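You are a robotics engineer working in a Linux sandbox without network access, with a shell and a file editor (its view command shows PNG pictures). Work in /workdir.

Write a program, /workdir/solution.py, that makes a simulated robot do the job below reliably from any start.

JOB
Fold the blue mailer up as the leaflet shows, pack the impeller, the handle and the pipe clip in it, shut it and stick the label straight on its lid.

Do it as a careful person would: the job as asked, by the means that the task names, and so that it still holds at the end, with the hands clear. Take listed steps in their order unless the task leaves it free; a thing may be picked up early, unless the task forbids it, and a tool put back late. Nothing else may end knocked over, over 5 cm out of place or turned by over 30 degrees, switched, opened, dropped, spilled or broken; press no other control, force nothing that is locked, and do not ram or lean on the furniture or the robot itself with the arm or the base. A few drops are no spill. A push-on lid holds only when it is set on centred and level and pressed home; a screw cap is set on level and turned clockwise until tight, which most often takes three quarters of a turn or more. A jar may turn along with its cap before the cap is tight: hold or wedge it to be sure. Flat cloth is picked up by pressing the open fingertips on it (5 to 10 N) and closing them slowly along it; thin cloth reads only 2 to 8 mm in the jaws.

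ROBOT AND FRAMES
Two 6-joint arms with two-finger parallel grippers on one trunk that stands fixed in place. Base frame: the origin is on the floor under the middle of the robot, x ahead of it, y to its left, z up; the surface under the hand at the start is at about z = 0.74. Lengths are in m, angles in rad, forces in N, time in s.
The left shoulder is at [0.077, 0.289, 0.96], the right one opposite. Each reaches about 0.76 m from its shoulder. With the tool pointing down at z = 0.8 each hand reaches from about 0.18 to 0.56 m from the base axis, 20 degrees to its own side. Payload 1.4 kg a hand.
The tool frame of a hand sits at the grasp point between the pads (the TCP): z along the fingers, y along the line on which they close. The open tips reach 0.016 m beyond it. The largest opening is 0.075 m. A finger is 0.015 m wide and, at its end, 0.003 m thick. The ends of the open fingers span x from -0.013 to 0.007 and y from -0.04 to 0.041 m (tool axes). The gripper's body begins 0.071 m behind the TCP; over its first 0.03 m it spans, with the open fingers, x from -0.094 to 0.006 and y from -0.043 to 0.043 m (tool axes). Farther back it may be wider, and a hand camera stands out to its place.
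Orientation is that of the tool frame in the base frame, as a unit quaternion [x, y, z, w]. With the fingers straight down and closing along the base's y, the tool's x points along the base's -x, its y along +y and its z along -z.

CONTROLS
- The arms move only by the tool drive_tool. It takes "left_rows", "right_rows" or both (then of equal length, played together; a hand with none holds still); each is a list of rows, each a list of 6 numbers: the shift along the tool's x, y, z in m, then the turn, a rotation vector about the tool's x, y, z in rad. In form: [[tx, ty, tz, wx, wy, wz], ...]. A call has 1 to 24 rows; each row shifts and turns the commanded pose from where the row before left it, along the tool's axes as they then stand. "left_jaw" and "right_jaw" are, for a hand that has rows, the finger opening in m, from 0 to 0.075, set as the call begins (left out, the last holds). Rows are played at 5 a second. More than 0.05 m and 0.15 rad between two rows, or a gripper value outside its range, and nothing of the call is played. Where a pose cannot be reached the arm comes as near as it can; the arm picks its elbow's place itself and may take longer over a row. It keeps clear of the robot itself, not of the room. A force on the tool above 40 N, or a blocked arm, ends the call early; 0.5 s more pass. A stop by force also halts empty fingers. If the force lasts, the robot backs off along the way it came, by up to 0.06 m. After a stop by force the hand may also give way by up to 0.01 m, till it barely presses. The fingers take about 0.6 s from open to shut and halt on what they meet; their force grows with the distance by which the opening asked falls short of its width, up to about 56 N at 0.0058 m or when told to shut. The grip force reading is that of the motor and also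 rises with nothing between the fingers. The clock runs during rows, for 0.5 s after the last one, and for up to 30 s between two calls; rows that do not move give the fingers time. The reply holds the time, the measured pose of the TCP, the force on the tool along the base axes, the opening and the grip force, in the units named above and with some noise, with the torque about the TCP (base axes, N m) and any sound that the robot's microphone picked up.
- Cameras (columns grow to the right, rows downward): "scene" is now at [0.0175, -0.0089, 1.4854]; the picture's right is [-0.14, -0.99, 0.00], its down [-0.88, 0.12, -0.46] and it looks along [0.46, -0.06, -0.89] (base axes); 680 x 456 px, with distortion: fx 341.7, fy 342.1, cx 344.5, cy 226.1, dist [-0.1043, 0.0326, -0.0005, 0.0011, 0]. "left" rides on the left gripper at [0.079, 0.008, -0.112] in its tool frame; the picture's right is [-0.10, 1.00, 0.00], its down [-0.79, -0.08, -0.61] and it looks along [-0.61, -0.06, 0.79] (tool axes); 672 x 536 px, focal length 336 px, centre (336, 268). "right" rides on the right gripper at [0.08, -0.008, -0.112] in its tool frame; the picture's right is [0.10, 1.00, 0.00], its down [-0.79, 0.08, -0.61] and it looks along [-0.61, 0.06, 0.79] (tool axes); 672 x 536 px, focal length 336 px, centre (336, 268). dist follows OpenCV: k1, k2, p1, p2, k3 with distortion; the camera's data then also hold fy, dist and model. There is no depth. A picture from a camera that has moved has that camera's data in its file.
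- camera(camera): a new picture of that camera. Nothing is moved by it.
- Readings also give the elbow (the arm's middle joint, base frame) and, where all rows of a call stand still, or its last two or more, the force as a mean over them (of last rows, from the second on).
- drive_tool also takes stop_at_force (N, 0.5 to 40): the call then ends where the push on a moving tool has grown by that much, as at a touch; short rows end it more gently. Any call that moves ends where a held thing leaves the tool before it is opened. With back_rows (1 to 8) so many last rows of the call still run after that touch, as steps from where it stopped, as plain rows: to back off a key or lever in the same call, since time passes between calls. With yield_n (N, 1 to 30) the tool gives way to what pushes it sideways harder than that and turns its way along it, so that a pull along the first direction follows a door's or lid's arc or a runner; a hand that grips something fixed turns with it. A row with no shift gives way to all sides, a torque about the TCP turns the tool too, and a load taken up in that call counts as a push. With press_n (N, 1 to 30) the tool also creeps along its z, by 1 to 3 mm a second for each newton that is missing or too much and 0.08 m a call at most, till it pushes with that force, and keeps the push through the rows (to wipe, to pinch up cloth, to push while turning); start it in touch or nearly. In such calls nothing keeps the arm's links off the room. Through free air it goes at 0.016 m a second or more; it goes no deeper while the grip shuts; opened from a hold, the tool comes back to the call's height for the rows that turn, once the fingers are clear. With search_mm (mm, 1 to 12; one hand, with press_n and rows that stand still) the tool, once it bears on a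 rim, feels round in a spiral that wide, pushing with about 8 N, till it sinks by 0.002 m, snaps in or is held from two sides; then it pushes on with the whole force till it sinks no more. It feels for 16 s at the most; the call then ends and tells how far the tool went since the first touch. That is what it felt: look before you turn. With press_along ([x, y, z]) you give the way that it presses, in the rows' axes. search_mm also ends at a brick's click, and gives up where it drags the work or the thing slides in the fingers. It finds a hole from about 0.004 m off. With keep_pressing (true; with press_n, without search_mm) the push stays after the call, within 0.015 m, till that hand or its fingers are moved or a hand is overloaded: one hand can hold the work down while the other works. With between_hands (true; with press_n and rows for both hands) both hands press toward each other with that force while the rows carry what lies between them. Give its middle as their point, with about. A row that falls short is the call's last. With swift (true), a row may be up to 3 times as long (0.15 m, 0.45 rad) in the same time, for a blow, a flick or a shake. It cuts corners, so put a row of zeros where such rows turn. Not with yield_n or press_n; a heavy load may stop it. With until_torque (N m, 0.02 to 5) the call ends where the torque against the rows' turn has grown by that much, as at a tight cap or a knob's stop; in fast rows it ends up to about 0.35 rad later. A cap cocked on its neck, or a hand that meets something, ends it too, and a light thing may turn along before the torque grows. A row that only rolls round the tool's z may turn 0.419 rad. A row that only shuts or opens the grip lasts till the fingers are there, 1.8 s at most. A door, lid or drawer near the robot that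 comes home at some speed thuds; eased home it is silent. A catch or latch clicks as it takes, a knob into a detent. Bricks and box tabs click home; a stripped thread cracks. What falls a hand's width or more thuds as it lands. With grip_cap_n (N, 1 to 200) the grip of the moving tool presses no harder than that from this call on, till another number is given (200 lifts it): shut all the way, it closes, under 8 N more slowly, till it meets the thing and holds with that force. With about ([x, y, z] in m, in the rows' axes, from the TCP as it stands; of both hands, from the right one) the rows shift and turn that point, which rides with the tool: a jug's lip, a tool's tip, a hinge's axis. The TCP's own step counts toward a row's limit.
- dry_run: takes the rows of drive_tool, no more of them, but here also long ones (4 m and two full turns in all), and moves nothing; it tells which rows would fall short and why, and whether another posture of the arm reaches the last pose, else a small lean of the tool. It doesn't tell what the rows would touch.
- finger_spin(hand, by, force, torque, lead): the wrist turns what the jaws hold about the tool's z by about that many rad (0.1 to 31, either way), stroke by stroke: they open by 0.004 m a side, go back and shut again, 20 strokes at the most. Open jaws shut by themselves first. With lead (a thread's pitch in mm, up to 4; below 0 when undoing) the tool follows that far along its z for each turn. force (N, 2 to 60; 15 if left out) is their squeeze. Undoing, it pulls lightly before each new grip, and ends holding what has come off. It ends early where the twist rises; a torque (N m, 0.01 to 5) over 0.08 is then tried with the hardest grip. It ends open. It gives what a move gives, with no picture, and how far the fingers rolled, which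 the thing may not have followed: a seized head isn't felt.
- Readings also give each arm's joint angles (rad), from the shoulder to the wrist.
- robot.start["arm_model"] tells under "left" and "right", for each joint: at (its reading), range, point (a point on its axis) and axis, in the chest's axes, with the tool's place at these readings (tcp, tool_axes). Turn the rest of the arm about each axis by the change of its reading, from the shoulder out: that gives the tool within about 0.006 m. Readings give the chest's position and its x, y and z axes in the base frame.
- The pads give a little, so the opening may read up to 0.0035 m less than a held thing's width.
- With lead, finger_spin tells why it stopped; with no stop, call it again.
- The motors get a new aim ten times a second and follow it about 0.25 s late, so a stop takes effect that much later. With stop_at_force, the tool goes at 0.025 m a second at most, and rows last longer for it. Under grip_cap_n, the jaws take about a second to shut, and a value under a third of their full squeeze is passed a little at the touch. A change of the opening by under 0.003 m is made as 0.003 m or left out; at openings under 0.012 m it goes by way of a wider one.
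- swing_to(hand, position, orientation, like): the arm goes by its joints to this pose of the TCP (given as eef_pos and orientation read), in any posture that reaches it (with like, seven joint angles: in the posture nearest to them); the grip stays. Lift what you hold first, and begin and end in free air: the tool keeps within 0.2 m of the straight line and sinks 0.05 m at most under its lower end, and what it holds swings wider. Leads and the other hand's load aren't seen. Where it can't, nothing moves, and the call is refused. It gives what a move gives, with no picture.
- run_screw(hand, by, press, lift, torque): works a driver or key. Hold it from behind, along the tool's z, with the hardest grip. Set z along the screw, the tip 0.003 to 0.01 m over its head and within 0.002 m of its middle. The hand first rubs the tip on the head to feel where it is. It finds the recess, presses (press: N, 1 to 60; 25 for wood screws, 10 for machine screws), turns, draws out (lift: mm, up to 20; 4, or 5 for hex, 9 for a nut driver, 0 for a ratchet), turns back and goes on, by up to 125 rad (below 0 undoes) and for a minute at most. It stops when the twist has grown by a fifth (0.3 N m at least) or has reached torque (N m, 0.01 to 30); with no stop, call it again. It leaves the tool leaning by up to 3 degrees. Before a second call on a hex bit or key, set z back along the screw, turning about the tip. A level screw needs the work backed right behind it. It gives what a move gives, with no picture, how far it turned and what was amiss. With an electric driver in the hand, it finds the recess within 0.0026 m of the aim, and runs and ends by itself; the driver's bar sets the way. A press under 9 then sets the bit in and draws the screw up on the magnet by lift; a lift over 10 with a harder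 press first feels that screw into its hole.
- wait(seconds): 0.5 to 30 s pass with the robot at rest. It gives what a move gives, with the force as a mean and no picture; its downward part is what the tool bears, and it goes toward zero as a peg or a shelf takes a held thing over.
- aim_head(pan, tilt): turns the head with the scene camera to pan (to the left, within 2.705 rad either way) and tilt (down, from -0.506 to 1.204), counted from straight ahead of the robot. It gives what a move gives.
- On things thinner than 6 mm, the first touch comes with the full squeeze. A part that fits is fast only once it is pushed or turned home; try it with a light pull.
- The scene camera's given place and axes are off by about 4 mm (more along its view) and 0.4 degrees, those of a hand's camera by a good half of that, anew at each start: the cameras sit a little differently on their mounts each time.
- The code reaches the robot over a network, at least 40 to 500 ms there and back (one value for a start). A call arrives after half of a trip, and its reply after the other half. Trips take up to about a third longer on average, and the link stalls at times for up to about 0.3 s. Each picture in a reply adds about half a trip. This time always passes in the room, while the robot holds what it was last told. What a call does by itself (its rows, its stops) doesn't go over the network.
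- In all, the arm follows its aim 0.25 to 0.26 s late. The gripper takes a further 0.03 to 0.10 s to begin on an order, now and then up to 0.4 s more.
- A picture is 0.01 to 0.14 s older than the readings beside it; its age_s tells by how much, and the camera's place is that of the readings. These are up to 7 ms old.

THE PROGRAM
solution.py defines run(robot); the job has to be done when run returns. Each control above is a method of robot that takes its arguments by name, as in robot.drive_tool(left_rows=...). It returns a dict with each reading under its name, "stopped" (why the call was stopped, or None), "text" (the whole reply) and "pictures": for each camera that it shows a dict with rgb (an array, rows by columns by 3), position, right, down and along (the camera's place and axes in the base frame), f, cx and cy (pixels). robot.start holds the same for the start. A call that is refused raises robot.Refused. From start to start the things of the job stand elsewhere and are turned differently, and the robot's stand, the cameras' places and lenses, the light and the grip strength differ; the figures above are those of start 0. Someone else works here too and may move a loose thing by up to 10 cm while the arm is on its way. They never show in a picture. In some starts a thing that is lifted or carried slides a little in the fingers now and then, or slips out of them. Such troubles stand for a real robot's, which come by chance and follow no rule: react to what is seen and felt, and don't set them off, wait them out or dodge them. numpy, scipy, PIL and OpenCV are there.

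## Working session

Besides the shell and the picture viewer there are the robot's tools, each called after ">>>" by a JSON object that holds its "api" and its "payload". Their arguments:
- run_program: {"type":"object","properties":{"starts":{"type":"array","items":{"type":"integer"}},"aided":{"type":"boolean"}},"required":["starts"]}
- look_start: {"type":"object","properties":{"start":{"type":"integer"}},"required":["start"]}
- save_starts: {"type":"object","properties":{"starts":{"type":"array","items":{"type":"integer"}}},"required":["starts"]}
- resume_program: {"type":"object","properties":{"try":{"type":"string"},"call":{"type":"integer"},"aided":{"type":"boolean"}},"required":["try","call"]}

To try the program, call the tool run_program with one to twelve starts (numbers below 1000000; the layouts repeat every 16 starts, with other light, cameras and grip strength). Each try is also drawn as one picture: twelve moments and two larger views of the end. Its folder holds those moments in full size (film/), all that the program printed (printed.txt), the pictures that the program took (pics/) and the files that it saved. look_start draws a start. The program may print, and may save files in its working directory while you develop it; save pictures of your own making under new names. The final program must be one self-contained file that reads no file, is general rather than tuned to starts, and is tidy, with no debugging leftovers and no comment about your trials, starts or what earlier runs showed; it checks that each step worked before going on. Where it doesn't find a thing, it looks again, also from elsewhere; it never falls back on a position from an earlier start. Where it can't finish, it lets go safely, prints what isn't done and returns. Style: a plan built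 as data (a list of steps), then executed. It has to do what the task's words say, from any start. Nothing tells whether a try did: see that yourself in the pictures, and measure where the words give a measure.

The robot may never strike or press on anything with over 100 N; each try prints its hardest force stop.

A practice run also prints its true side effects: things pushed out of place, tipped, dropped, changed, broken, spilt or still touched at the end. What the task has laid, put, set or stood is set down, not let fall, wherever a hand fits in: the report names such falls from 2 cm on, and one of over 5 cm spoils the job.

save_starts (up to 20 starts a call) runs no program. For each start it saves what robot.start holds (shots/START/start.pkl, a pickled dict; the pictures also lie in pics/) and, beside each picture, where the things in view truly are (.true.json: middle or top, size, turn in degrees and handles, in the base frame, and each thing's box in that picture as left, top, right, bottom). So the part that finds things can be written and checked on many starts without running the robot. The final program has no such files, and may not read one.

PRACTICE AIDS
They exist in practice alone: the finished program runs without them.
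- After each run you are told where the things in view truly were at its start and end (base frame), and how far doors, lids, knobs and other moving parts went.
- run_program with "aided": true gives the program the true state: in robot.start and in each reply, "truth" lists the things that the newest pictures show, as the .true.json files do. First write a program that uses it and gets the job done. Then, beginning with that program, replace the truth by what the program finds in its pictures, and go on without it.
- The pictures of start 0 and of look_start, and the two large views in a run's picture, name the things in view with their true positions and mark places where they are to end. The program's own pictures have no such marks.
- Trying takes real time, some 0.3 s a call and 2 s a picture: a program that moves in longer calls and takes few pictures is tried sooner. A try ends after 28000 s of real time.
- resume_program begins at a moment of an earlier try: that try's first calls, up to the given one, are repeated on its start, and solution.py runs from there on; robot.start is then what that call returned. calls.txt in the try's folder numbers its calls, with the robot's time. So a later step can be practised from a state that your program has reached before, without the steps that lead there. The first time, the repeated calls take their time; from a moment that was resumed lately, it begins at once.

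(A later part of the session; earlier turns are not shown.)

```bash
cd /workdir/src; sed -n 140,185p f_fold.py; cat g_shove.py h_shut.py
```

```text
            return let_go(rig, OTHER[hand], 40)
    raise Trouble("the lid's wing doesn't come off the table")


def scoop(rig, hand, x, y, z, side):
    """The pose that has the tip of the open hand's lower pad at this place."""
    return rig.spot(hand, x, y, z, 0, 18, side) @ pose((0, -SIGN[hand] * 37.5 * MM, 0))


def lift_back(rig, hand):
    """Slide the lower finger under the wing and the lid, and lift them till the back wall keeps an angle."""
    s = SIGN[hand]
    if rig.mailer.angle("back") > 12:
        return
    hold(rig, OTHER[hand], 22, 22, (90, 12, -34), over=20)
    rig.move(hand, scoop(rig, hand, 186, 152, 22, 66), jaw=75, settle=1)
    rig.look(hand)
    rig.move(hand, scoop(rig, hand, 186, 146, 7, 66), settle=2)
    rig.move(hand, [scoop(rig, hand, 186, y, z, 66) for y, z in ((144, 2), (120, 2))], step=4, force=-1.5 * UP)
    rig.call("camera", camera=hand); rig.show("in", hand)
    rig.move(hand, [scoop(rig, hand, 186, y, z, 67) for y, z in ((105, 6), (85, 8), (64, 9))], step=5,
             force=[rig.along(0, -s * f, 0.5) for f in (0.5, 1, 1.5)])
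    rig.call("camera", camera=hand); rig.show("root", hand)
    angles = np.array([10, 20, 32, 44, 54])
    arc = [scoop(rig, hand, 56.5 + 130 * cos(a), 64, 130 * sin(a), min(84, 67 + a)) for a in angles]
    rig.move(hand, arc, step=6, force=[rig.along(-sin(a), -s * 0.5, cos(a)) * min(1.3, a / 12) for a in angles])
    rig.call("camera", camera=hand); rig.show("up", hand)
    rig.wait(3)
    rig.move(hand, [arc[2], scoop(rig, hand, 182, 70, 28, 76), scoop(rig, hand, 182, 165, 28, 72)], step=10)
    rig.mailer.shaken(3, 1.5)
    rig.mailer.expect("lid", 2, 3)
    rig.mailer.expect(hand + " wing", 8, 4)
    kept = rig.measure("back", 21, 0, 45, "scene", hand)
    if kept is None or kept < 12:
        raise Trouble("the back wall doesn't come off the table")


def behind_lid(rig, hand, lean):
    """Put the fingertips behind the tuck flap, from the side. Returns their way round the back crease."""
    def attitude(a):
        return np.interp(a, [90, 140], [0, 12]), np.interp(a, [90, 140], [lean, 8]), np.interp(a, [90, 140], [72, 52])

    arc = Arc(rig, hand, "back", 258, SIGN[hand] * 58, 15, attitude)
    start = rig.mailer.angle("back") - 2
    rig.move(hand, [beside(rig, hand, arc.place(start), -20, 110, 30), beside(rig, hand, arc.place(start), 0, 36, 16)],
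             jaw=0, settle=1)


# ---------------------------------------------------------------- sliding the mailer

NEAREST, FARTHEST, LEFTMOST, ON_TABLE = 0.11, 0.63, 0.37, 0.27
SPOTS = [(0, 0, LID_TOP), (30, 0, 3), (180, 0, 3), (0, 122, 3), (0, -122, 3), (-20, 0, 3), (-90, 0, 3)]
EDGES = [((x, s * y, z), (nx, s * ny, 0)) for s in (1, -1) for x, y, z, nx, ny in (
    (52, 205, 0, 1, 0), (-52, 205, 0, -1, 0), (256, 72.6, 0, 0, 1), (190, 135.7, 0, 0, 1), (-83, 137, 0, 0, 1),
    (58, 72, 50, 1, 0), (-58, 72, 50, -1, 0), (42, 90, 50, 0, 1), (-42, 90, 50, 0, 1))]


def to_feeder(rig, points, k=0):
    local = carry(inverse(rig.label.pose), points) - ((OVERHANG + 60) * MM, 0, -0.05)
    return np.linalg.norm(np.maximum(np.abs(local) - (0.06, 0.06, 0.05), 0), axis=1)


def wide_of_robot(points, k):
    """The distance from the robot's plinth, less what the arm gives when it presses."""
    return np.linalg.norm(np.maximum(points[:, ::2] - PLINTH - (0, 0.02), 0), axis=1) - 0.015


def on_card(rig, point):
    return rig.mailer.distance(carry(rig.mailer.frame, np.multiply([point], MM)))[0] < 0.005


def footing(rig):
    """In the mailer's frame: its rim, the middle of its weight, and the radius at which it rubs on the table."""
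    poses = panel_poses(np.eye(4), rig.mailer.creases)
    corners = [carry(poses[name], panel.corners) for name, panel in PANELS.items()]
    areas = [cv2.contourArea(panel.corners[:, :2].astype(np.float32)) for panel in PANELS.values()]
    middle = np.average([points.mean(0) for points in corners], 0, areas) * (1, 1, 0)
    low = np.array([point for point in np.vstack(corners) if point[2] < 0.008])
    rim = np.vstack([carry(poses[name], panel.rim[::4, :3]) for name, panel in PANELS.items()])
    return rim, middle, np.linalg.norm(low - middle, axis=1).mean()


def trespass(rig, rim):
    """By how much the card is too near the robot, the leaflet, the parts or the feeder."""
    return max(0, NEAREST - rim[:, 0].min(), rim[:, 0].max() - FARTHEST, rim[:, 1].max() - LEFTMOST,
               0.015 - to_feeder(rig, rim).min())


def room_along(rig, hand, path, frames, press):
    """The arm's least room up to each pose of a path that it follows while the mailer goes through the frames."""
    return rig.room(hand, [raised(path[0], 90), *path], 0, partial(to_feeder, rig), wide_of_robot,
                    lambda balls, k: rig.mailer.distance(balls, frames[max(0, k - 1)]) + 0.004 * (press < 5))[1:]


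def follow(rig, frames, points, press):
    """The hand, and its poses, that keep up longest with points (mm) of the mailer as it goes through the frames."""
    best = (0, 0, None, [])
    for lean, heading, hand in product((15, 0, 30), (0, 30, -30, 60, 90, -60), HANDS):
        path = [pose(carry(frame, np.multiply(point, MM)), aim(hand, heading, lean)) for frame, point in zip(frames, points)]
        room = room_along(rig, hand, path, frames, press)
        n = int((room > 0.002).sum())
        if n and (n, room[n - 1]) > best[:2]:
            best = (n, room[n - 1], hand, path[:n])
            if n == len(frames) and room[-1] > 0.008:
                break
    return best[2:]


def way_to(rig, goal):
    """The mailer's frames from where it lies to the goal, passing left of the feeder."""
    start, rim = rig.mailer.frame, footing(rig)[0]
    frames, gap = [start, *between(start, goal, 0.025, 0.1)], min(0.015, to_feeder(rig, carry(start, rim)).min() - MM)
    for frame in frames:
        while to_feeder(rig, carry(frame, rim)).min() < gap:
            frame[1, 3] += 0.005
    return frames


def plan_haul(rig, goal):
    """A drag to the goal with each hand on an inner wall: each hand's path, the press, the mailer's frames. Or None."""
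    frames, paths = way_to(rig, goal), {}
    for hand, lean, heading in product(HANDS, (5, 15, -5), (0, -30, 30)):
        spot = (30, SIGN[hand] * 200, 3)
        path = [pose(carry(frame, np.multiply(spot, MM)), aim(hand, heading, lean, 8)) for frame in frames]
        if hand not in paths and on_card(rig, spot) and path[0][0, 3] > ON_TABLE and room_along(rig, hand, path, frames, 8)[-1] > 0.004:
            paths[hand] = path
    return (paths, 8, frames) if len(paths) == 2 and off_by(frames[0], goal)[1] < 35 else None


def plan_push(rig, goal):
    """A push at an edge that turns the mailer toward the goal's heading. As plan_haul."""
    frame, (rim, middle, radius) = rig.mailer.frame, footing(rig)
    wanted = turn_of(goal @ inverse(frame))[2]
    angles = np.linspace(0, wanted, 2 + int(abs(wanted) / 0.1))[:11]
    options, best = [], (0, None)

    def cost(place, angle):
        return abs(wanted - angle) / DEG + 40 * np.linalg.norm(carry(place, middle) - carry(goal, middle))

    for point, out in EDGES:
        lever = np.cross(out, np.multiply(point, MM) - middle)[2]
        if lever * wanted > 0 and on_card(rig, point):
            hub = middle + np.cross(out, UP) * radius ** 2 / lever
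            frames = [frame @ pivot(hub, UP * angle) for angle in angles]
            faults = [trespass(rig, carry(place, rim)) + max(0, ON_TABLE - carry(place, np.multiply(point, MM))[0]) * 9
                      for place in frames]
            gains = [cost(frame, 0) - cost(*pair) for pair in zip(frames, angles)] - 1000 * np.maximum.accumulate(faults)
            options.append((gains.max(), point, out, frames[:gains.argmax() + 1], gains))
    for most, point, out, frames, gains in sorted(options, key=lambda option: -option[0]):
        if most > best[0]:
            press, gaps = (0, (26, 8)) if point[2] else (3, (17, 5))
            frames = [frame, *frames]
            hand, path = follow(rig, frames, [point + np.multiply(out, gaps[k > 0]) for k in range(len(frames))], press)
            if len(path) > 2 and gains[len(path) - 2] > best[0]:
                best = gains[len(path) - 2], ({hand: path}, press, frames[:len(path)])
    return best[1]


def plan_drag(rig, goal):
    """A drag with one hand pressed on the card that takes its middle to the goal's. As plan_haul."""
    start, middle = rig.mailer.frame, footing(rig)[1]
    frames, best = way_to(rig, pose(carry(goal, middle) - carry(start, middle)) @ start), (1, None)
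    for spot in SPOTS:
        if on_card(rig, spot) and carry(start, np.multiply(spot, MM))[0] > ON_TABLE and best[0] < len(frames):
            hand, path = follow(rig, frames, [spot] * len(frames), 9)
            if len(path) > best[0]:
                best = len(path), ({hand: path}, 9, frames[:len(path)])
    return best[1]


def slide(rig, paths, press):
    """Take the pressing fingertips along their paths together, pushing as hard as their lag asks for."""
    arms, last = {hand: rig.arms[hand] for hand in paths}, min(map(len, paths.values())) - 1
    ways = {hand: (path[1] - path[0])[:3, 3] for hand, path in paths.items()}
    pushes = {hand: press * (0.4 * way / np.linalg.norm(way) - UP) for hand, way in ways.items()}
    for k in np.minimum(range(1, last + 5), last):
        commands = {}
        for hand, arm in arms.items():
            target = pose((*paths[hand][k][:2, 3], (arm.tip if press else arm.goal)[2, 3]), paths[hand][k][:3, :3])
            way = between(arm.goal, target, 0.008, 0.1)
            commands[hand] = arm.commands(way, [pushes[hand]] * len(way))
        rig.play(commands, 2, {})
        for hand, arm in arms.items():
            pushes[hand][:2] = np.clip(pushes[hand] + 0.6 * arm.shortfall(), -9, 9)[:2]
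        rig.show(f"    {k} "+" ".join(f"{(a.tip-a.goal)[:3,3]*1e3} {pushes[h]} {a.shortfall()[2]:.1f}" for h,a in arms.items()))
        if k == last and all(np.linalg.norm((arm.tip - arm.goal)[:2, 3]) < 4 * MM for arm in arms.values()):
            break


def stroke(rig, paths, press, frames):
    """Come down where the paths begin and follow them, pressing down; then see where the mailer has got to."""
    for hand, path in paths.items():
        rig.show(f"stroke {hand} {press} {carry(inverse(frames[0]),path[0][:3,3])*1e3} {path[0][:3,2]*10} to {frames[-1][:2,3]*1e3} {turn_of(frames[-1])[2]/DEG:.0f}")
        rig.travel(hand, raised(path[0], 90), jaw=0)
        rig.look(hand)
        paths[hand] = path = [rig.mailer.frame @ inverse(frames[0]) @ place for place in path]
        rig.move(hand, raised(path[0], 9), step=15, settle=1)
        rig.move(hand, [path[0]] * 2, step=3, force=np.outer((min(press, 4), press), -UP))
    slide(rig, paths, press)
    rig.show("  end "+" ".join(f"{(rig.arms[h].tip-rig.arms[h].goal)[:3,3]*1e3}" for h in paths))
    rig.mailer.x[PLACE] = *frames[-1][:2, 3], turn_of(frames[-1])[2]
    for hand, path in paths.items():
        here, way = pose(rig.arms[hand].tip[:3, 3], path[-1][:3, :3]), (path[-1] - path[-2])[:3, 3]
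        rig.move(hand, [here, pose(0.012 * UP - 0.008 * way / np.linalg.norm(way) * (press < 5)) @ here], step=4,
                 force=[-press / 4 * UP, (0, 0, 0)])
    for hand in paths:
        park(rig, hand)
    rig.find_again(0.03, 12)
    rig.show("shoved")


def shove(rig, x, y, yaw, within=(12, 3)):
    """Slide the mailer to a place on the table, to within so many mm and degrees."""
    goal = pose((x, y, TABLE), about("z", yaw))
    for _ in range(14):
        middle = pose(footing(rig)[1])
        away, turned = np.greater(off_by(rig.mailer.frame @ middle, goal @ middle), within)
        chosen = ((away or turned) and plan_haul(rig, goal)) or (turned and plan_push(rig, goal)) or (away and plan_drag(rig, goal))
        if not chosen:
            break
        stroke(rig, *chosen)
    if np.any(np.greater(off_by(rig.mailer.frame, goal), np.multiply(within, 2))):
        raise Trouble("the mailer doesn't slide to its place")
# ---------------------------------------------------------------- shutting

SHUTTING_PLACE = 0.41, 0.02, 30


def grip_wall(rig, hand):
    """Hold the box by the front end of a side wall."""
    def place(up):
        return rig.spot(hand, -25 - up / 4, 85, 49 + up, 0, 42)

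    arm = rig.arms[hand]
    rig.move(hand, [beside(rig, hand, place(90), 0, 40, 0), place(50)], jaw=36, settle=1)
    rig.look(hand)
    rig.move(hand, [place(30), place(0)], step=10, settle=2)
    rig.move(hand, place(0), jaw=7, rest=5)
    rig.show("wall gripped", hand)
    if arm.jaw < 8 * MM or arm.squeeze < 10:
        raise Trouble(f"the {hand} hand has missed the side wall")
    bear_down(rig, hand, 6)
    rig.mailer.shaken(2, 1)
    rig.look(hand)
    rig.mailer.ride(hand)


def fold_tuck(rig, hand):
    """Swing the tuck flap level in a pinch."""
    s = SIGN[hand]
    grip = pose(np.array([270, s * 48, 0]) * MM, about("y", 90) @ aim(hand, 90, 55))

    def place(tuck, lid, back=0):
        return rig.mailer.posed("tuck", tuck, lid) @ grip @ pose((0, 0, -back * MM))

    def now(back):
        return place(rig.mailer.angle("tuck"), rig.mailer.angle("lid"), back)

    if rig.mailer.angle("tuck") > 35:
        return
    rig.move(hand, [now(110), now(55)], jaw=40, settle=1)
    rig.look(hand)
    rig.move(hand, now(0), step=10, settle=1)
    rig.move(hand, now(0), jaw=0, rest=5)
    rig.move(hand, [place(a, -a / 20) for a in range(10, 101, 9)], force=-UP, swing=5)
    rig.call("camera", camera=hand); rig.show("level", hand)
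    rig.wait(5)
    rig.move(hand, [place(a, -2) for a in (85, 70, 55)], swing=5)
    rig.move(hand, place(55, -2), jaw=30, rest=3)
    rig.move(hand, place(55, -2, 70), step=12)
    rig.move(hand, rig.spot(hand, 0, 170, 200, 45, 20, 20))
    rig.mailer.expect("lid", 0, 6)
    kept = rig.measure("tuck", settles(96), -5, 115, hand, "scene")
    if kept is not None and kept < 35:
        raise Trouble("the tuck flap hasn't taken its fold")


def fold_wing(rig, hand):
    """Swing a lid wing under the tuck flap, until it rests square to the lid."""
    def attitude(b):
        return np.interp(b, [30, 110], [0, -25]), np.interp(b, [30, 110], [14, 0]), 66

    arc = Arc(rig, hand, hand + " wing", 171, SIGN[hand] * 125, 6, attitude)
    top, kept = 156, rig.mailer.angle(arc.name)
    if kept > 88.5:
        return
    for _ in range(4):
        start = min(60, kept - 18)
        rig.move(hand, [beside(rig, hand, arc.place(start), 0, out, up) for out, up in ((70, 40), (48, 12))], jaw=0, settle=1)
        rig.look(hand)
        rig.move(hand, arc.place(start), step=10, settle=1)
        reached = arc.follow(start, top)
        rig.wait(6)
        arc.back_to(reached, 65)
        rig.move(hand, [arc.place(50, 30), rig.spot(hand, -10, 125, 215, 90, 5, -15)])
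        rig.mailer.shaken(2, 1)
        rig.mailer.expect("lid", rig.mailer.angle("lid"), 5)
        kept = rig.measure(arc.name, settles(reached), -12, 110, hand, "scene")
        if kept is None:
            kept = settles(reached)
        if kept > 88.5:
            return
        top = min(168, reached + (91.5 - kept) / 0.7) if kept > 60 else top
    raise Trouble(f"the {arc.name} springs back to {kept:.0f} degrees")


def roof(rig, lid, tuck):
    """The fingertips' places on the tuck flap and on the lid, with these two creases at these angles."""
    return (carry(rig.mailer.posed("tuck", tuck, lid), np.array([278, 0, -1.5]) * MM),
            carry(rig.mailer.posed("lid", lid), np.array([186, 0, -1.5]) * MM))


def is_shut(rig):
    return rig.mailer.angle("lid") > 85


def shut_lid(rig, hand):
    """With a finger on the lid and one on the tuck flap, fold the flap under and lead it in behind the front wall."""
    arm, shift = rig.arms[hand], np.zeros(3)

    def place(tip, pitch, beside):
        return pose(tip + rig.along(cos(pitch), 0, sin(pitch)) * beside * MM,
                    rig.mailer.frame[:3, :3] @ aim(hand, 90, 25, -pitch))

    def astride_roof(lid, tuck, jaw=None):
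        near, far = roof(rig, lid, tuck)
        span = np.linalg.norm(far - near)
        jaw = jaw or span / MM
        return place(near, max(-24, np.arcsin((far - near)[2] / span) / DEG), jaw / 2), jaw

    def lead(target, jaw, force):
        rig.move(hand, pose(shift) @ target, step=5, swing=4, jaw=jaw, force=-force * UP)
        shift[:] = np.clip(shift + 0.5 * (target - arm.tip)[:3, 3], -0.012, 0.012)

    def see(lid, tuck):
        rig.mailer.shaken(6, 2)
        rig.mailer.expect("lid", lid, 5)
        rig.mailer.expect("tuck", tuck, 7)
        rig.mailer.update(rig.picture(hand))
        rig.show(f"roof {lid} {tuck} seen {rig.mailer.angle('lid'):.0f} {rig.mailer.angle('tuck'):.0f}+-{rig.mailer.doubt('tuck'):.1f} {shift*1e3}", hand)
        return rig.mailer.angle("tuck")

    def start():
        return astride_roof(rig.mailer.angle("lid"), rig.mailer.angle("tuck"), 72)[0]

    if is_shut(rig):
        return
    rig.move(hand, [beside(rig, hand, start(), 0, 60, 50), raised(start(), 35)], jaw=72, settle=1)
    rig.look(hand)
    rig.move(hand, raised(start(), 8), settle=2)
    low = max(18, rig.mailer.angle("lid"))
    for lid, tuck in np.linspace((rig.mailer.angle("lid"), rig.mailer.angle("tuck")), (low, 100), 5)[1:]:
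        lead(*astride_roof(lid, tuck, 72), tuck / 40)
        rig.call("camera", camera=hand); rig.show(f"lead {lid:.0f} {tuck:.0f} {shift*1e3}", hand)
    for tuck in (104, 114, 125):
        lead(*astride_roof(low, tuck), 2.5)
        rig.call("camera", camera=hand); rig.show(f"close {tuck} {shift*1e3}", hand)
    way = [(lid, *astride_roof(lid, 125)) for lid in (27, 36, 44, 51, 58, 64) if lid > low]
    down = [(place(roof(rig, lid, 90)[1], pitch, -jaw / 2), jaw) for lid, pitch, jaw in
            ((68, 18, 46), (73, 8, 60), (80, 5, 74), (87, 5, 74), (94, 5, 74), (94, 5, 74))]
    jaw = way[0][2]
    for lid, target, _ in way:
        lead(target, jaw, 2)
        if lid < 50 and see(lid, 125) < 118:
            jaw -= 5
    for target, jaw in down:
        lead(target, jaw, 3.5)
        rig.call("camera", camera=hand); rig.show(f"down {shift*1e3}", hand)
    rig.wait(8)
    rig.move(hand, [raised(arm.tip, 20), raised(arm.tip, 90)], step=8)
    see(89, 90)
    park(rig, hand)
    rig.find_again(0.02, 8)
    rig.show(f"shut {rig.mailer.angle('lid'):.0f} {rig.mailer.angle('tuck'):.0f}")
    if not is_shut(rig):
        raise Trouble("the lid doesn't stay shut")
```

```bash
cd /workdir/src; cat i_label.py z_dev.py; cat g_parts.py
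```

```text
# ---------------------------------------------------------------- the label

LIP = 30.3
LABEL_HOME = pose(np.array([-42.5, -17, LID_TOP]) * MM)
FAR_EDGE = np.array([LABEL_LONG * MM, 0, 0])


class Pinch:
    """The right hand's hold on a front corner of the label: which corner, and how the hand comes to it."""

    def __init__(self, corner, skew, flip, rise):
        self.corner, self.rise = corner, rise
        self.reach = min(18, 24 * cos(rise))
        self.jaw = min(75, 2 * (self.reach * sin(rise) + 8) / cos(rise))
        self.on_lip = pose((-self.reach * MM, corner * 42 * MM, 0), about("z", skew) @ about("y", 90) @ about("z", 90 * flip))

    def place(self, label, rise, back=0):
        """The fingertips' pose with the label's lip bent up by rise degrees."""
        return label @ pose((LIP * MM, 0, 0), about("y", rise)) @ self.on_lip @ pose((0, 0, -back * MM))

    def peel(self, label):
        """The way that prises the corner up and draws the label off sideways."""
        hinge = np.array([0, self.corner * 30 * MM, 0])
        return [self.place(label @ pose(np.array([0, -self.corner * inward, up]) * MM)
                           @ pivot(hinge, (self.corner * roll * DEG, 0, 0)), self.rise)
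                for inward, up, roll in ((0, 2, 20), (6, 20, 20), (15, 45, 10), (20, 80, 0))]

    def lay(self, home, slope, rise, up=0):
        """The fingertips' pose with the label's far edge at its place, and the label sloping up from it."""
        return self.place(raised(home, up) @ pivot(FAR_EDGE, (0, slope * DEG, 0)), rise - slope)


def plan_pinch(rig, home):
    """The pinch, and the lip's rise on the lid, that leave the right arm most room at both ends."""
    label, options = rig.label.pose, []
    for corner, skew, flip in product((1, -1), (0, -15, 15, -30, 30, -45), (-1, 1)):
        ends = [[], []]
        for rise in (30, 45, 60):
            pinch = Pinch(corner, skew, flip, rise)
            path = [pinch.place(label, rise, 25), pinch.place(label, rise), *pinch.peel(label)]
            room = rig.room("right", path, pinch.jaw, partial(to_feeder, rig))[-1]
            ends[0].append((min(room, 0.012) - rise * 1e-4, rise, pinch))
            path = [pinch.lay(home, rise, rise, 40), pinch.lay(home, 16, rise), pinch.lay(home, 16, rise) @ pose((0, 0, -0.045))]
            ends[1].append((min(rig.room("right", path, 14)[-1], 0.012) - rise * 1e-4, rise))
        (first, _, pinch), (second, rise) = max(ends[0]), max(ends[1])
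        options.append((min(first, second) - abs(skew) * 5e-5 - 0.001 * (corner < 0), len(options), pinch, rise))
    room, _, pinch, rise = max(options)
    if room < -0.012:
        raise Trouble("the right hand can't reach the label")
    rig.show(f"pinch {room*1e3:.1f} corner {pinch.corner} rise {pinch.rise} {rise} z {pinch.on_lip[:3,2]*10} x {pinch.on_lip[:3,0]*10}")
    pinch.last_rise = rise
    return pinch


def see_label(rig, hand):
    """The label's pose on its feeder, as the hand's camera sees it."""
    found, share = fit_sheet(rig.picture(hand), rig.label.pose, LABEL, (12, 12, 10, 3, 3, 4))
    rig.show(f"  label {share:.2f} {(inverse(rig.label.pose)@found)[:3,3]*1e3} {turn_of(inverse(rig.label.pose)@found)/DEG}")
    if share < 0.55:
        raise Trouble("the label isn't where it was")
    rig.label.pose = found
    return found


def label_miss(rig, hand, slope):
    """How the label's far edge lies off its place on the lid, as a level move in the base frame; or None."""
    view = rig.picture(hand)
    rig.mailer.fit(view)
    meant = rig.mailer.frame @ LABEL_HOME @ pose(FAR_EDGE)
    tilted = meant @ pose(axes=about("y", slope))
    found, share = fit_sheet(view, tilted, oblong(-LABEL_LONG, 0, LABEL_WIDE / 2), (7, 7, 2, 4, 1 + slope / 5, 4))
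    across = found[:3, 1]
    level = pose((*found[:2, 3], meant[2, 3]), turn(UP * np.arctan2(-across[0], across[1])))
    rig.show(f"  miss {share:.2f} {(inverse(meant)@found)[:3,3]*1e3} {turn_of(inverse(meant)@level)[2]/DEG:.1f} {turn_of(inverse(meant)@found)/DEG} {rig.lab()}")
    return level @ inverse(meant) if share > 0.4 else None


def take_label(rig):
    """Pinch a corner of the label's lip and peel the label off its feeder."""
    hand, arm = "right", rig.arms["right"]
    if rig.pinch or "lid" in rig.mailer.laden:
        return
    step_back(rig)
    shove(rig, *SHUTTING_PLACE, (35, 10))
    find_label(rig)
    pinch, label = plan_pinch(rig, rig.mailer.frame @ LABEL_HOME), rig.label.pose
    rig.travel(hand, pinch.peel(label)[-1], jaw=pinch.jaw)
    label = see_label(rig, hand)
    rig.move(hand, [raised(pinch.place(label, pinch.rise, 25), 25), pinch.place(label, pinch.rise, 25)], step=12, settle=1)
    label = see_label(rig, hand)
    rig.move(hand, pinch.place(label, pinch.rise), step=6, settle=2)
    rig.call("camera", camera=hand)
    rig.move(hand, arm.goal, jaw=0, rest=6)
    path = pinch.peel(label)
    for target, pull in zip(path, (3, 3, 1, 0)):
        rig.move(hand, target, step=4, swing=4, force=pull * UP, loaded=True)
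        rig.call("camera", camera=hand); rig.show(f"peel {(arm.tip-target)[:3,3]*1e3} {rig.lab()}", hand)
    rig.pinch = pinch


def lay_label(rig):
    """Set the label's far edge on the lid, trim its place under the other hand's camera, and lay it down."""
    hand, other, arm, pinch = "right", "left", rig.arms["right"], rig.pinch
    if not pinch:
        return
    rise = pinch.last_rise
    rig.travel(hand, pinch.lay(rig.mailer.frame @ LABEL_HOME, rise + 12, rise, 45), loaded=True)
    rig.mailer.fit(rig.picture(hand))
    home = rig.mailer.frame @ LABEL_HOME
    rig.move(hand, [pinch.lay(home, rise + 12, rise, 8), pinch.lay(home, 30, rise, 2)], step=10, settle=1, loaded=True)
    rig.travel(other, rig.at(24, 28, LID_TOP + 60, aim(other, 95, 25)), jaw=0)
    for _ in range(4):
        miss = label_miss(rig, other, 28)
        if miss is None and rig.label.search(rig.picture("scene"), rig.label.pose[:2, 3], 0.1):
            rig.pinch = None
            raise Trouble("the label has stayed on its feeder")
        if miss is None or np.all(np.less(off_by(miss @ home, home), (2, 1))):
            break
        home = inverse(miss) @ pose((arm.tip - arm.goal)[:3, 3] * (1, 1, 0)) @ home
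        rig.move(hand, pinch.lay(home, 30, rise, 2), step=4, swing=2, settle=2, loaded=True)
    rig.move(hand, [pinch.lay(home, slope, rise) for slope in (23, 16)], step=3, settle=1, loaded=True)
    label_miss(rig, other, 14)
    hold(rig, other, 28, -20 + pinch.corner * 25, (95, 25, 0), 12, LID_TOP, over=30)
    rig.pinch = None
    rig.mailer.laden.add("lid")
    rig.move(hand, pose(arm.tip[:3, 3], arm.goal[:3, :3]), jaw=12, rest=4)
    rig.move(hand, [arm.goal @ pose((0, 0, -back * MM)) for back in (15, 45)], step=4, force=[-3 * arm.goal[:3, 2], (0, 0, 0)])
    rig.call("camera", camera=hand); rig.show(f"out {rig.lab()}", hand, other)
    let_go(rig, other, 60)
    park(rig, other)
    park(rig, hand)


def press_label(rig):
    """Dab the label down all over with the open fingertips, from the far edge to the lip."""
    hand = "left"
    rig.travel(hand, rig.at(0, 15, LID_TOP + 70, aim(hand, 95, 25)), jaw=75)
    miss = label_miss(rig, hand, 0)
    if miss is None:
        raise Trouble("the label doesn't show on the lid")
    label = inverse(rig.mailer.frame) @ miss @ rig.mailer.frame @ LABEL_HOME

    def dab(x, y, up):
        return rig.mailer.frame @ label @ pose(np.array([x, y, up]) * MM, aim(hand, 30, 20))

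    rig.move(hand, dab(76, 0, 50), jaw=38, settle=1)
    rig.mailer.fit(rig.picture(hand))
    for x, y in product((76, 45, 15), (20, 0, -20)):
        rig.move(hand, dab(x, y, 14), step=12, settle=1)
        rig.move(hand, [dab(x, y, 2), dab(x, y, 0), dab(x, y, 0)], step=4, force=np.outer((0, 4, 8), -UP), rest=4)
        rig.show(f"dab", hand)
        rig.move(hand, dab(x, y, 14), step=6)
    rig.move(hand, rig.at(0, 15, LID_TOP + 70, aim(hand, 95, 25)), jaw=75)
    rig.mailer.shaken(3, 1.5)
    miss = label_miss(rig, hand, 0)
    park(rig, hand)
    if miss is None or np.any(np.greater(off_by(miss @ rig.mailer.frame, rig.mailer.frame), (15, 5))):
        raise Trouble("the label doesn't lie straight on the lid")
# ---- dev harness
import pickle, traceback, zlib, base64, time
import builtins
LOG=open('log.txt','w')
def print(*a):
    builtins.print(*a,file=LOG,flush=True)
    if MOCK or str(a[0]).startswith(('EXC','END')): builtins.print(*a)
MOCK=False
np.set_printoptions(precision=1, suppress=True, linewidth=200)
TN={'front wall':'front','back wall':'back','lid':'lid','tuck flap':'tuck'}
for _s in HANDS: TN.update({f'{_s} outer wall':f'{_s} outer',f'{_s} wall top':f'{_s} top',f'{_s} inner wall':f'{_s} inner',f'{_s} front ear':f'{_s} front ear',f'{_s} back ear':f'{_s} back ear',f'{_s} lid wing':f'{_s} wing'})
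def short(n): return ''.join(w[0] for w in n.split()) if ' ' in n else n
class DevRig(Rig):
    seed=False; clicks=0
    def __init__(s,robot):
        super().__init__(robot); s.truth={}; s.n=0; s.t=0; s.fresh={}; s.note(robot.start)
    def note(s,r):
        s.t=r.get('t',s.t)
        if r.get('truth'): s.fresh={}
        for t in r.get('truth',[]):
            s.truth[t['name']]=t
            if t['name'][12:] in TN and 'now' in t: s.fresh[TN[t['name'][12:]]]=t['now']
        T={t['name']:t for t in r.get('truth',[])}
        if T and 'blue mailer' not in T and 'blue mailer lid' in T and abs(T['blue mailer lid'].get('now',0)-90)<5 and 'blue mailer front wall' in T:
            c,f=(np.array(T['blue mailer '+n]['centre']) for n in('lid','front wall')); s.truth['blue mailer']=dict(centre=c,yaw=round(np.arctan2(*(c-f)[1::-1])/DEG)-90,tilt=0)
        x=[l for l in r['text'].split('\n') if l and not l.startswith(('left_','right_','chest','head','t:','taken')) and 'joints allow' not in l]
        if x or r['stopped']: print('  !!',s.n,str(x)[:170])
    def call(s,control,**a):
        r=super().call(control,**a); s.n+=1; s.note(r)
        if control=='camera': s.pic=r['pictures'][a['camera']]
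        return r
    def state(rig): return dict(arms={h:rig.arms[h].__dict__ for h in HANDS},mailer={n:v for n,v in rig.mailer.__dict__.items() if n!='arms'},things={t.name:t.pose for t in (*rig.parts.values(),rig.label)},pinch=getattr(rig,'pinch',None) and rig.pinch.__dict__,rig={n:v for n,v in rig.__dict__.items() if n not in('robot','pic','arms','mailer','parts','label','pinch')})
    def reseed(s,pos=False):
        m=s.truth['blue mailer']; k=s.mailer
        d=np.r_[m['centre'][:2],(m['yaw']+90)*DEG]-k.x[:3]
        if pos or np.abs(d[:2]).max()>0.012 or abs(d[2])>3*DEG: k.x[:3]+=d; k.shaken(4,1.5)
        for n,a in s.fresh.items(): k.expect(n,a,1.5)
    def picture(s,c):
        if s.seed: s.reseed()
        v=super().picture(c); s.view=None
        pickle.dump((c,s.pic,s.state(),s.fresh),open(f'look{s.n:03d}.pkl','wb'))
        return v
    def look(s,c):
        n=s.n+1
        try: super().look(c)
        finally:
            j,a,k,m=s.odd
            if j>0.012 or a<0.85 or k<0.6*m: print(f'  look{n} {c} {k}/{m} jump {j*1e3:.0f} agree {a:.2f}')
    def measure(s,name,likely,*a):
        r=super().measure(name,likely,*a); s.show(f"  measure {name} likely {likely:.0f} -> {'None' if r is None else '%.1f+-%.1f'%(r,s.mailer.doubt(name))} true {s.fresh.get(name,'?')}"); return r
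    def show(s,tag,*hs):
        o=f'{tag} #{s.n} '
        for h in hs: o+=f"{h[0]}:{s.where(h)} F{np.round(s.arms[h].force@s.mailer.frame[:3,:3]).astype(int)} j{s.arms[h].jaw*1000:.1f}/{getattr(s.arms[h],'squeeze',0):.0f} "
        m=s.truth.get('blue mailer')
        b=m and (round(m['centre'][0]*500),round(m['centre'][1]*500),m['yaw'],m['tilt'],*np.round(s.mailer.x[:2]*300))
        if m and b!=s.__dict__.get('lastbox'): s.lastbox=b; o+=f"box({m['centre'][0]*1000:.0f},{m['centre'][1]*1000:.0f},{m['yaw']+90:.0f}{',t%d'%m['tilt'] if m['tilt'] else ''}) "+f"e({s.mailer.x[0]*1e3-m['centre'][0]*1e3:.0f},{s.mailer.x[1]*1e3-m['centre'][1]*1e3:.0f},{s.mailer.x[2]/DEG-m['yaw']-90:.0f}) "
        said=s.__dict__.setdefault('said',{}); new={n:a for n,a in sorted(s.fresh.items()) if abs(a-said.get(n,0))>1.5}; said.update(new)
        o+=' '.join(f'{short(n)}={a:.0f}' for n,a in new.items())
        print(o)
def restore(st,robot=None):
    rig=DevRig.__new__(DevRig); rig.robot=robot
    rig.arms={h:Arm.__new__(Arm) for h in HANDS}; rig.mailer=Tracker.__new__(Tracker)
    for h in HANDS: rig.arms[h].__dict__.update(st['arms'][h]); rig.arms[h].limits[2,0]=STRAIGHT_ELBOW
    rig.taken_from=rig.pinch=None; rig.mailer.holder=None; rig.mailer.laden={'base'} if st['rig'].get('stage',0)>34 else set(); rig.locked={n for n in CREASES if n not in('lid','tuck','left wing','right wing')} if st['rig'].get('stage',0)>28 else set(); rig.mailer.__dict__.update(st['mailer'],arms=rig.arms); rig.parts,rig.label=make_parts(),make_label(); rig.__dict__.update(st['rig'])
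    for t in (*rig.parts.values(),rig.label): t.pose=st.get('things',{}).get(t.name)
    if st.get('pinch'): rig.pinch=Pinch.__new__(Pinch); rig.pinch.__dict__.update(st['pinch'])
    rig.mailer.seen_at={h:v if type(v) is tuple else (v,rig.arms[h].load) for h,v in rig.mailer.seen_at.items()}; return rig
class Stop(BaseException): pass
def stop(rig): raise Stop
def run(robot):
    global recover
    k0=0
    if RESUME:
        opts=[(*pickle.loads(zlib.decompress(base64.b64decode(b))),k) for b,k in RESUME]
        k0,st,k=min(opts,key=lambda o:abs(o[1]['rig']['t']-robot.start['t'])); rig=restore(st,robot); k0=k0 if k is None else k
    else: rig=DevRig(robot)
    if type(robot).__name__=='Mock': robot.attach(rig)
    skip=[k0]; rig.stage=k0
    def wrap(k,f):
        def step(rig,*a):
            if k<skip[0]: return
            skip[0]=0; rig.stage=k; rig.step=f.__name__
            print('==',k,f.__name__,*[x for x in a if len(str(x))<12],f'@{rig.n} t={rig.t:.0f}',*[f'{h[0]}-res {(m.sent-m.q-m.load)*1e3}' for h,m in rig.arms.items() if np.abs(m.sent-m.q-m.load).max()>0.042])
            pickle.dump((k,rig.state()),open(f'ck{rig.n}.pkl','wb'))
            try: f(rig,*a)
            except Trouble as e:
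                print('EXC',k,f'@{rig.n}',str(e)[:110],[f.name for f in traceback.extract_tb(e.__traceback__)][1:4]); raise
        return step
    count=iter(range(999)); plan=[(aim,[(wrap(next(count),f),*a) for f,*a in steps]) for aim,steps in DEV]
    try: carry_out(rig,plan)
    except Stop: pass
    except Exception as e: print('EXC',repr(e),[(f.name,f.lineno) for f in traceback.extract_tb(e.__traceback__)][1:])
    print('END',rig.stage,rig.n)
def upto(name,nth=0,extra=()):
    "PLAN cut before the nth step of that name"
    out=[]
    for aim,steps in PLAN:
        for i,(f,*a) in enumerate(steps):
            if f.__name__==name:
                if nth==0: return out+[(aim,steps[:i]+list(extra)+[(stop,)])]
                nth-=1
        out.append((aim,steps))
def _lab(s):
    t=s.truth['label']; m=s.truth['blue mailer']; p=carry(inverse(pose((*m['centre'][:2],TABLE),about('z',m['yaw']+90))),np.array(t['centre']))*1e3
    return f"L{p.round()} yaw{t['yaw']-m['yaw']:.0f} t{t['tilt']} z{t.get('foot_top_z')} f{s.truth.get('label feeder',{}).get('centre')}"
DevRig.lab=_lab
def _part(s,p):
    p=s.parts[p] if type(p) is str else p; s.last=p.name
    t=s.truth[p.name]; c=np.array(t['centre']); m=s.truth['blue mailer']; b=carry(inverse(pose((*m['centre'][:2],TABLE),about('z',m['yaw']+90))),c)*1e3
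    return f"T{(b if abs(b[1])<100 else c*1e3).round()} y{t['yaw']:.0f} t{t['tilt']} "+(f"e{(p.pose[:2,3]-c[:2])*1e3}" if p.pose is not None else '')
DevRig.part=_part


# ---------------------------------------------------------------- the parts

class Handling:
    """How the left hand takes a part (mm, degrees, in the part's frame), and where it goes in the mailer."""

    def __init__(self, at, heading, width, lean, home, tilt, turns):
        self.width, self.lean, self.turns, self.jaw = width, lean, turns, min(75, width + 29)
        self.grips = [pose((0, at * MM, 0), about("z", heading + flip)) for flip in (0, 180)]
        self.round = len(turns) > 3
        self.home = pose(np.multiply(home[:3], MM), about("z", home[3]) @ about("x", tilt)) @ inverse(self.grips[0])


HANDLING = {
    "impeller": Handling(0, 0, 53, 24, (-14, -30, 8, 0), -12, range(0, 360, 30)),
    "handle": Handling(9.5, 0, 11, 20, (41, 0, 13, -90), 27, (0, 25, -25)),
    "pipe clip": Handling(2.5, -90, 41, 24, (-13, 36, 7, 0), 10, (0, 18, -18)),
}
CLEAR_OF_FOLDING = 0.345
SHELF = [(x, y) for y in (0.41, 0.51) for x in (0.44, 0.34, 0.54)]


def on_table(part):
    return pose((*part.pose[:2, 3], TABLE), part.pose[:3, :3])


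def outline_of(part, place):
    return carry(place, np.vstack([outline for outline, _ in part.shapes]))


def to_other_parts(rig, part, points):
    others = np.vstack([outline_of(other, on_table(other)) for other in rig.parts.values() if other is not part])
    return cdist(points[:, :2], others[:, :2]).min()


def is_packed(rig, part):
    return np.all(np.abs(carry(inverse(rig.mailer.frame), part.pose[:3, 3])[:2]) < (0.05, 0.075))


def seen_inside(rig, part):
    """Look down into the open box for a part."""
    for x, y in ((-18, 10), (-10, -25), (-18, 45)):
        rig.move("left", [rig.spot("left", x, y + out, 150, 90, 10, 0) for out in (150 * (rig.where("left")[1] > 150), 0)], jaw=75)
        if part.search(rig.picture("left"), rig.mailer.x[:2], 0.07, 0.45) and is_packed(rig, part):
            return True
    return False


def find_part(rig, part):
    """Look for a part with the head's camera, then with the left hand's from several places."""
    if part.search(rig.picture("scene"), (0.42, 0.15), (0.27, 0.42)):
        return
    if rig.mailer.angle("left outer") > 80 and seen_inside(rig, part):
        return
    for least, (x, y) in product((0.72, 0.55), ((0.4, 0.3), (0.3, 0.1), (0.5, 0.1), (0.5, 0.45), (0.3, 0.45))):
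        rig.travel("left", pose((x, y, 1.02), aim("left", 60, 0)), jaw=75)
        if part.search(rig.picture("left"), (x, y), 0.16, least):
            return
    raise Trouble(f"the {part.name} is nowhere to be seen")


def carried(start, end, rise):
    """The way of the fingertips with a part between two places. The hand turns by the front."""
    first, last = (np.arctan2(-m[1, 0], -m[0, 0]) for m in (start, end))
    middle = pose((start + end)[:3, 3] / 2, turn(UP * (last - first) / 2) @ start[:3, :3])
    return [raised(place, rise) for place in (start, middle, end)]


def plan_carry(rig, part, places, leans):
    """The grip on a part, and one of the places for it, that leave the arm most room; or None."""
    how, options = HANDLING[part.name], []

    def room(place, jaw):
        return rig.room("left", [raised(place, 100), place], jaw,
                        lambda points, k: rig.mailer.distance(points) + 0.012 + (k == 0))[-1]

    for grip, lean in product(how.grips, leans):
        grip = grip @ pose(axes=aim("left", 0, lean))
        fingers = np.outer((1, -1), (0, how.jaw / 2 + 3, 0)) * MM
        for yaw in how.turns:
            start = on_table(part) @ pivot(grip[:3, 3], UP * yaw * DEG) @ grip
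            tips = carry(start, fingers)
            spare = min(room(start, how.jaw), to_other_parts(rig, part, tips) - 0.003, rig.mailer.distance(tips).min() + 0.003, 0.015)
            cost = 2e-4 * abs(lean - leans[0]) + 0.002 * start[0, 0] + (0 if how.round else 6e-4 * abs(yaw))
            if spare > 0:
                options.append((spare - cost, len(options), start, grip))
    for *_, start, grip in sorted(options, reverse=True):
        for place in places:
            if room(place @ grip, how.width + 9) > 0:
                return start, place @ grip
    return None


def pick_up(rig, part, plan):
    """Grip the part where it lies now. Returns the fingertips' pose at its new place, or None if it can't go there."""
    how, arm = HANDLING[part.name], rig.arms["left"]
    for _ in range(4):
        chosen, before = plan(), on_table(part)
        if chosen is None:
            return None
        start, end = chosen
        rig.travel("left", raised(start, 100), jaw=how.jaw, settle=1)
        view = rig.picture("left")
        if not (part.search(view, before[:2, 3], 0.03, 0.65) or part.search(view, before[:2, 3], 0.14)):
            part.pose = None
            raise Trouble(f"the {part.name} isn't where it was")
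        if how.round:
            part.pose[:3, :3] = before[:3, :3]
        rig.show(f"  seen {part.score:.2f} {(part.pose-before)[:2,3]*1e3} {off_by(on_table(part), before)[1]:.0f} {rig.part(part)}")
        if np.all(np.less(off_by(on_table(part), before), (20, 15))):
            break
    start, part.pose = on_table(part) @ inverse(before) @ start, None
    rig.move("left", raised(start, 24), step=15, settle=1)
    rig.move("left", [raised(start, 5), start], step=5, force=[(0, 0, 0), -UP], settle=1)
    rig.move("left", start, jaw=0, grip_cap_n=22, force=-UP, rest=9)
    rig.call("camera", camera="left"); rig.show(f"  gripped {(arm.tip-start)[:3,3]*1e3} j{arm.jaw*1e3:.1f}/{arm.squeeze:.0f} {rig.part(part)}")
    if not -6 < arm.jaw / MM - how.width < 15:
        raise Trouble(f"the fingers have missed the {part.name}")
    rig.taken_from = start
    return end


def set_down(rig, end):
    arm = rig.arms["left"]
    rig.move("left", raised(end, 12), step=10, settle=2, loaded=True)
    rig.move("left", [raised(end, 3), raised(end, -1)], step=3, force=[(0, 0, 0), -3 * UP], loaded=True)
    rig.call("camera", camera="left"); rig.show(f"  down {(arm.tip-end)[:3,3]*1e3} j{arm.jaw*1e3:.1f}/{arm.squeeze:.0f} {rig.part(rig.last)}")
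    rig.taken_from = None
    rig.move("left", end, jaw=min(75, arm.jaw / MM + 9), grip_cap_n=200, rest=4)


def shelve(rig, name):
    """Set a part down aside, turned the way that suits packing."""
    part, how = rig.parts[name], HANDLING[name]
    places = []
    for (x, y), facing in product(SHELF, (30, 100)):
        grip = pose((x, y, TABLE), about("z", facing))
        place = grip @ inverse(how.grips[0])
        if to_other_parts(rig, part, outline_of(part, place)) > 0.03:
            if rig.room("left", [raised(grip @ pose(axes=aim("left", 0, how.lean)), up) for up in (100, 0)], how.jaw)[-1] > 0.008:
                places.append(place)
    end = pick_up(rig, part, lambda: plan_carry(rig, part, places, (15, 0, 30, -15)))
    if end is None:
        raise Trouble(f"the left hand can't reach the {name}")
    way = carried(rig.arms["left"].goal, end, 32)
    rig.move("left", way[0], step=8, loaded=True)
    rig.move("left", way[1:], step=22, swing=7, loaded=True)
    set_down(rig, end)
    rig.move("left", raised(end, 100), step=15)
    if not part.search(rig.picture("left"), end[:2, 3], 0.05, 0.6):
        raise Trouble(f"the {name} isn't where it was set down")
    rig.show(f"  shelved {part.score:.2f} {rig.part(part)}")


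def clear_away(rig, name):
    part = rig.parts[name]
    if part.pose is None:
        find_part(rig, part)
    if outline_of(part, on_table(part))[:, 1].min() < CLEAR_OF_FOLDING:
        shelve(rig, name)


def pack(rig, name):
    """Set a part down on the mailer's floor."""
    part, how = rig.parts[name], HANDLING[name]

    def plan():
        return plan_carry(rig, part, [rig.mailer.frame @ how.home], [how.lean])

    if part.pose is None:
        find_part(rig, part)
    if is_packed(rig, part):
        return
    end = pick_up(rig, part, plan)
    if end is None:
        shelve(rig, name)
        end = pick_up(rig, part, plan)
    if end is None:
        raise Trouble(f"the left hand can't take the {name} into the mailer")
    local = inverse(rig.mailer.frame) @ end

    def place(up):
        inward = (local[:3, 3] - (-0.035, 0, 0)) * (1, 1, 0) * np.interp(up, [12, 80], [0, 0.5])
        return raised(rig.mailer.frame @ pose(-inward) @ local, up)

    gate = beside(rig, "left", place(80), -15, 240 - local[1, 3] / MM, 0)
    way = carried(rig.arms["left"].goal, raised(gate, -45), 45)
    rig.move("left", way[0], step=10, loaded=True)
    rig.move("left", [*way[1:], place(80)], step=22, swing=7, settle=1, loaded=True)
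    rig.look("left")
    rig.show(f"  over {rig.part(part)}", "left")
    rig.move("left", [place(76), place(38)], step=10, settle=1, loaded=True)
    rig.mailer.laden.add("base")
    set_down(rig, place(0))
    rig.move("left", [place(38), place(90)], step=12)
    rig.mailer.shaken(4, 2)
    view = rig.picture("left")
    rig.mailer.update(view)
    found = part.search(view, place(0)[:2, 3], 0.04, 0.45) or seen_inside(rig, part)
    rig.show(f"  packed {found} {part.score:.2f} {rig.part(part)}")
    rig.move("left", raised(gate, 20))
    if not (found and is_packed(rig, part)):
        raise Trouble(f"the {name} doesn't show in the box")
```

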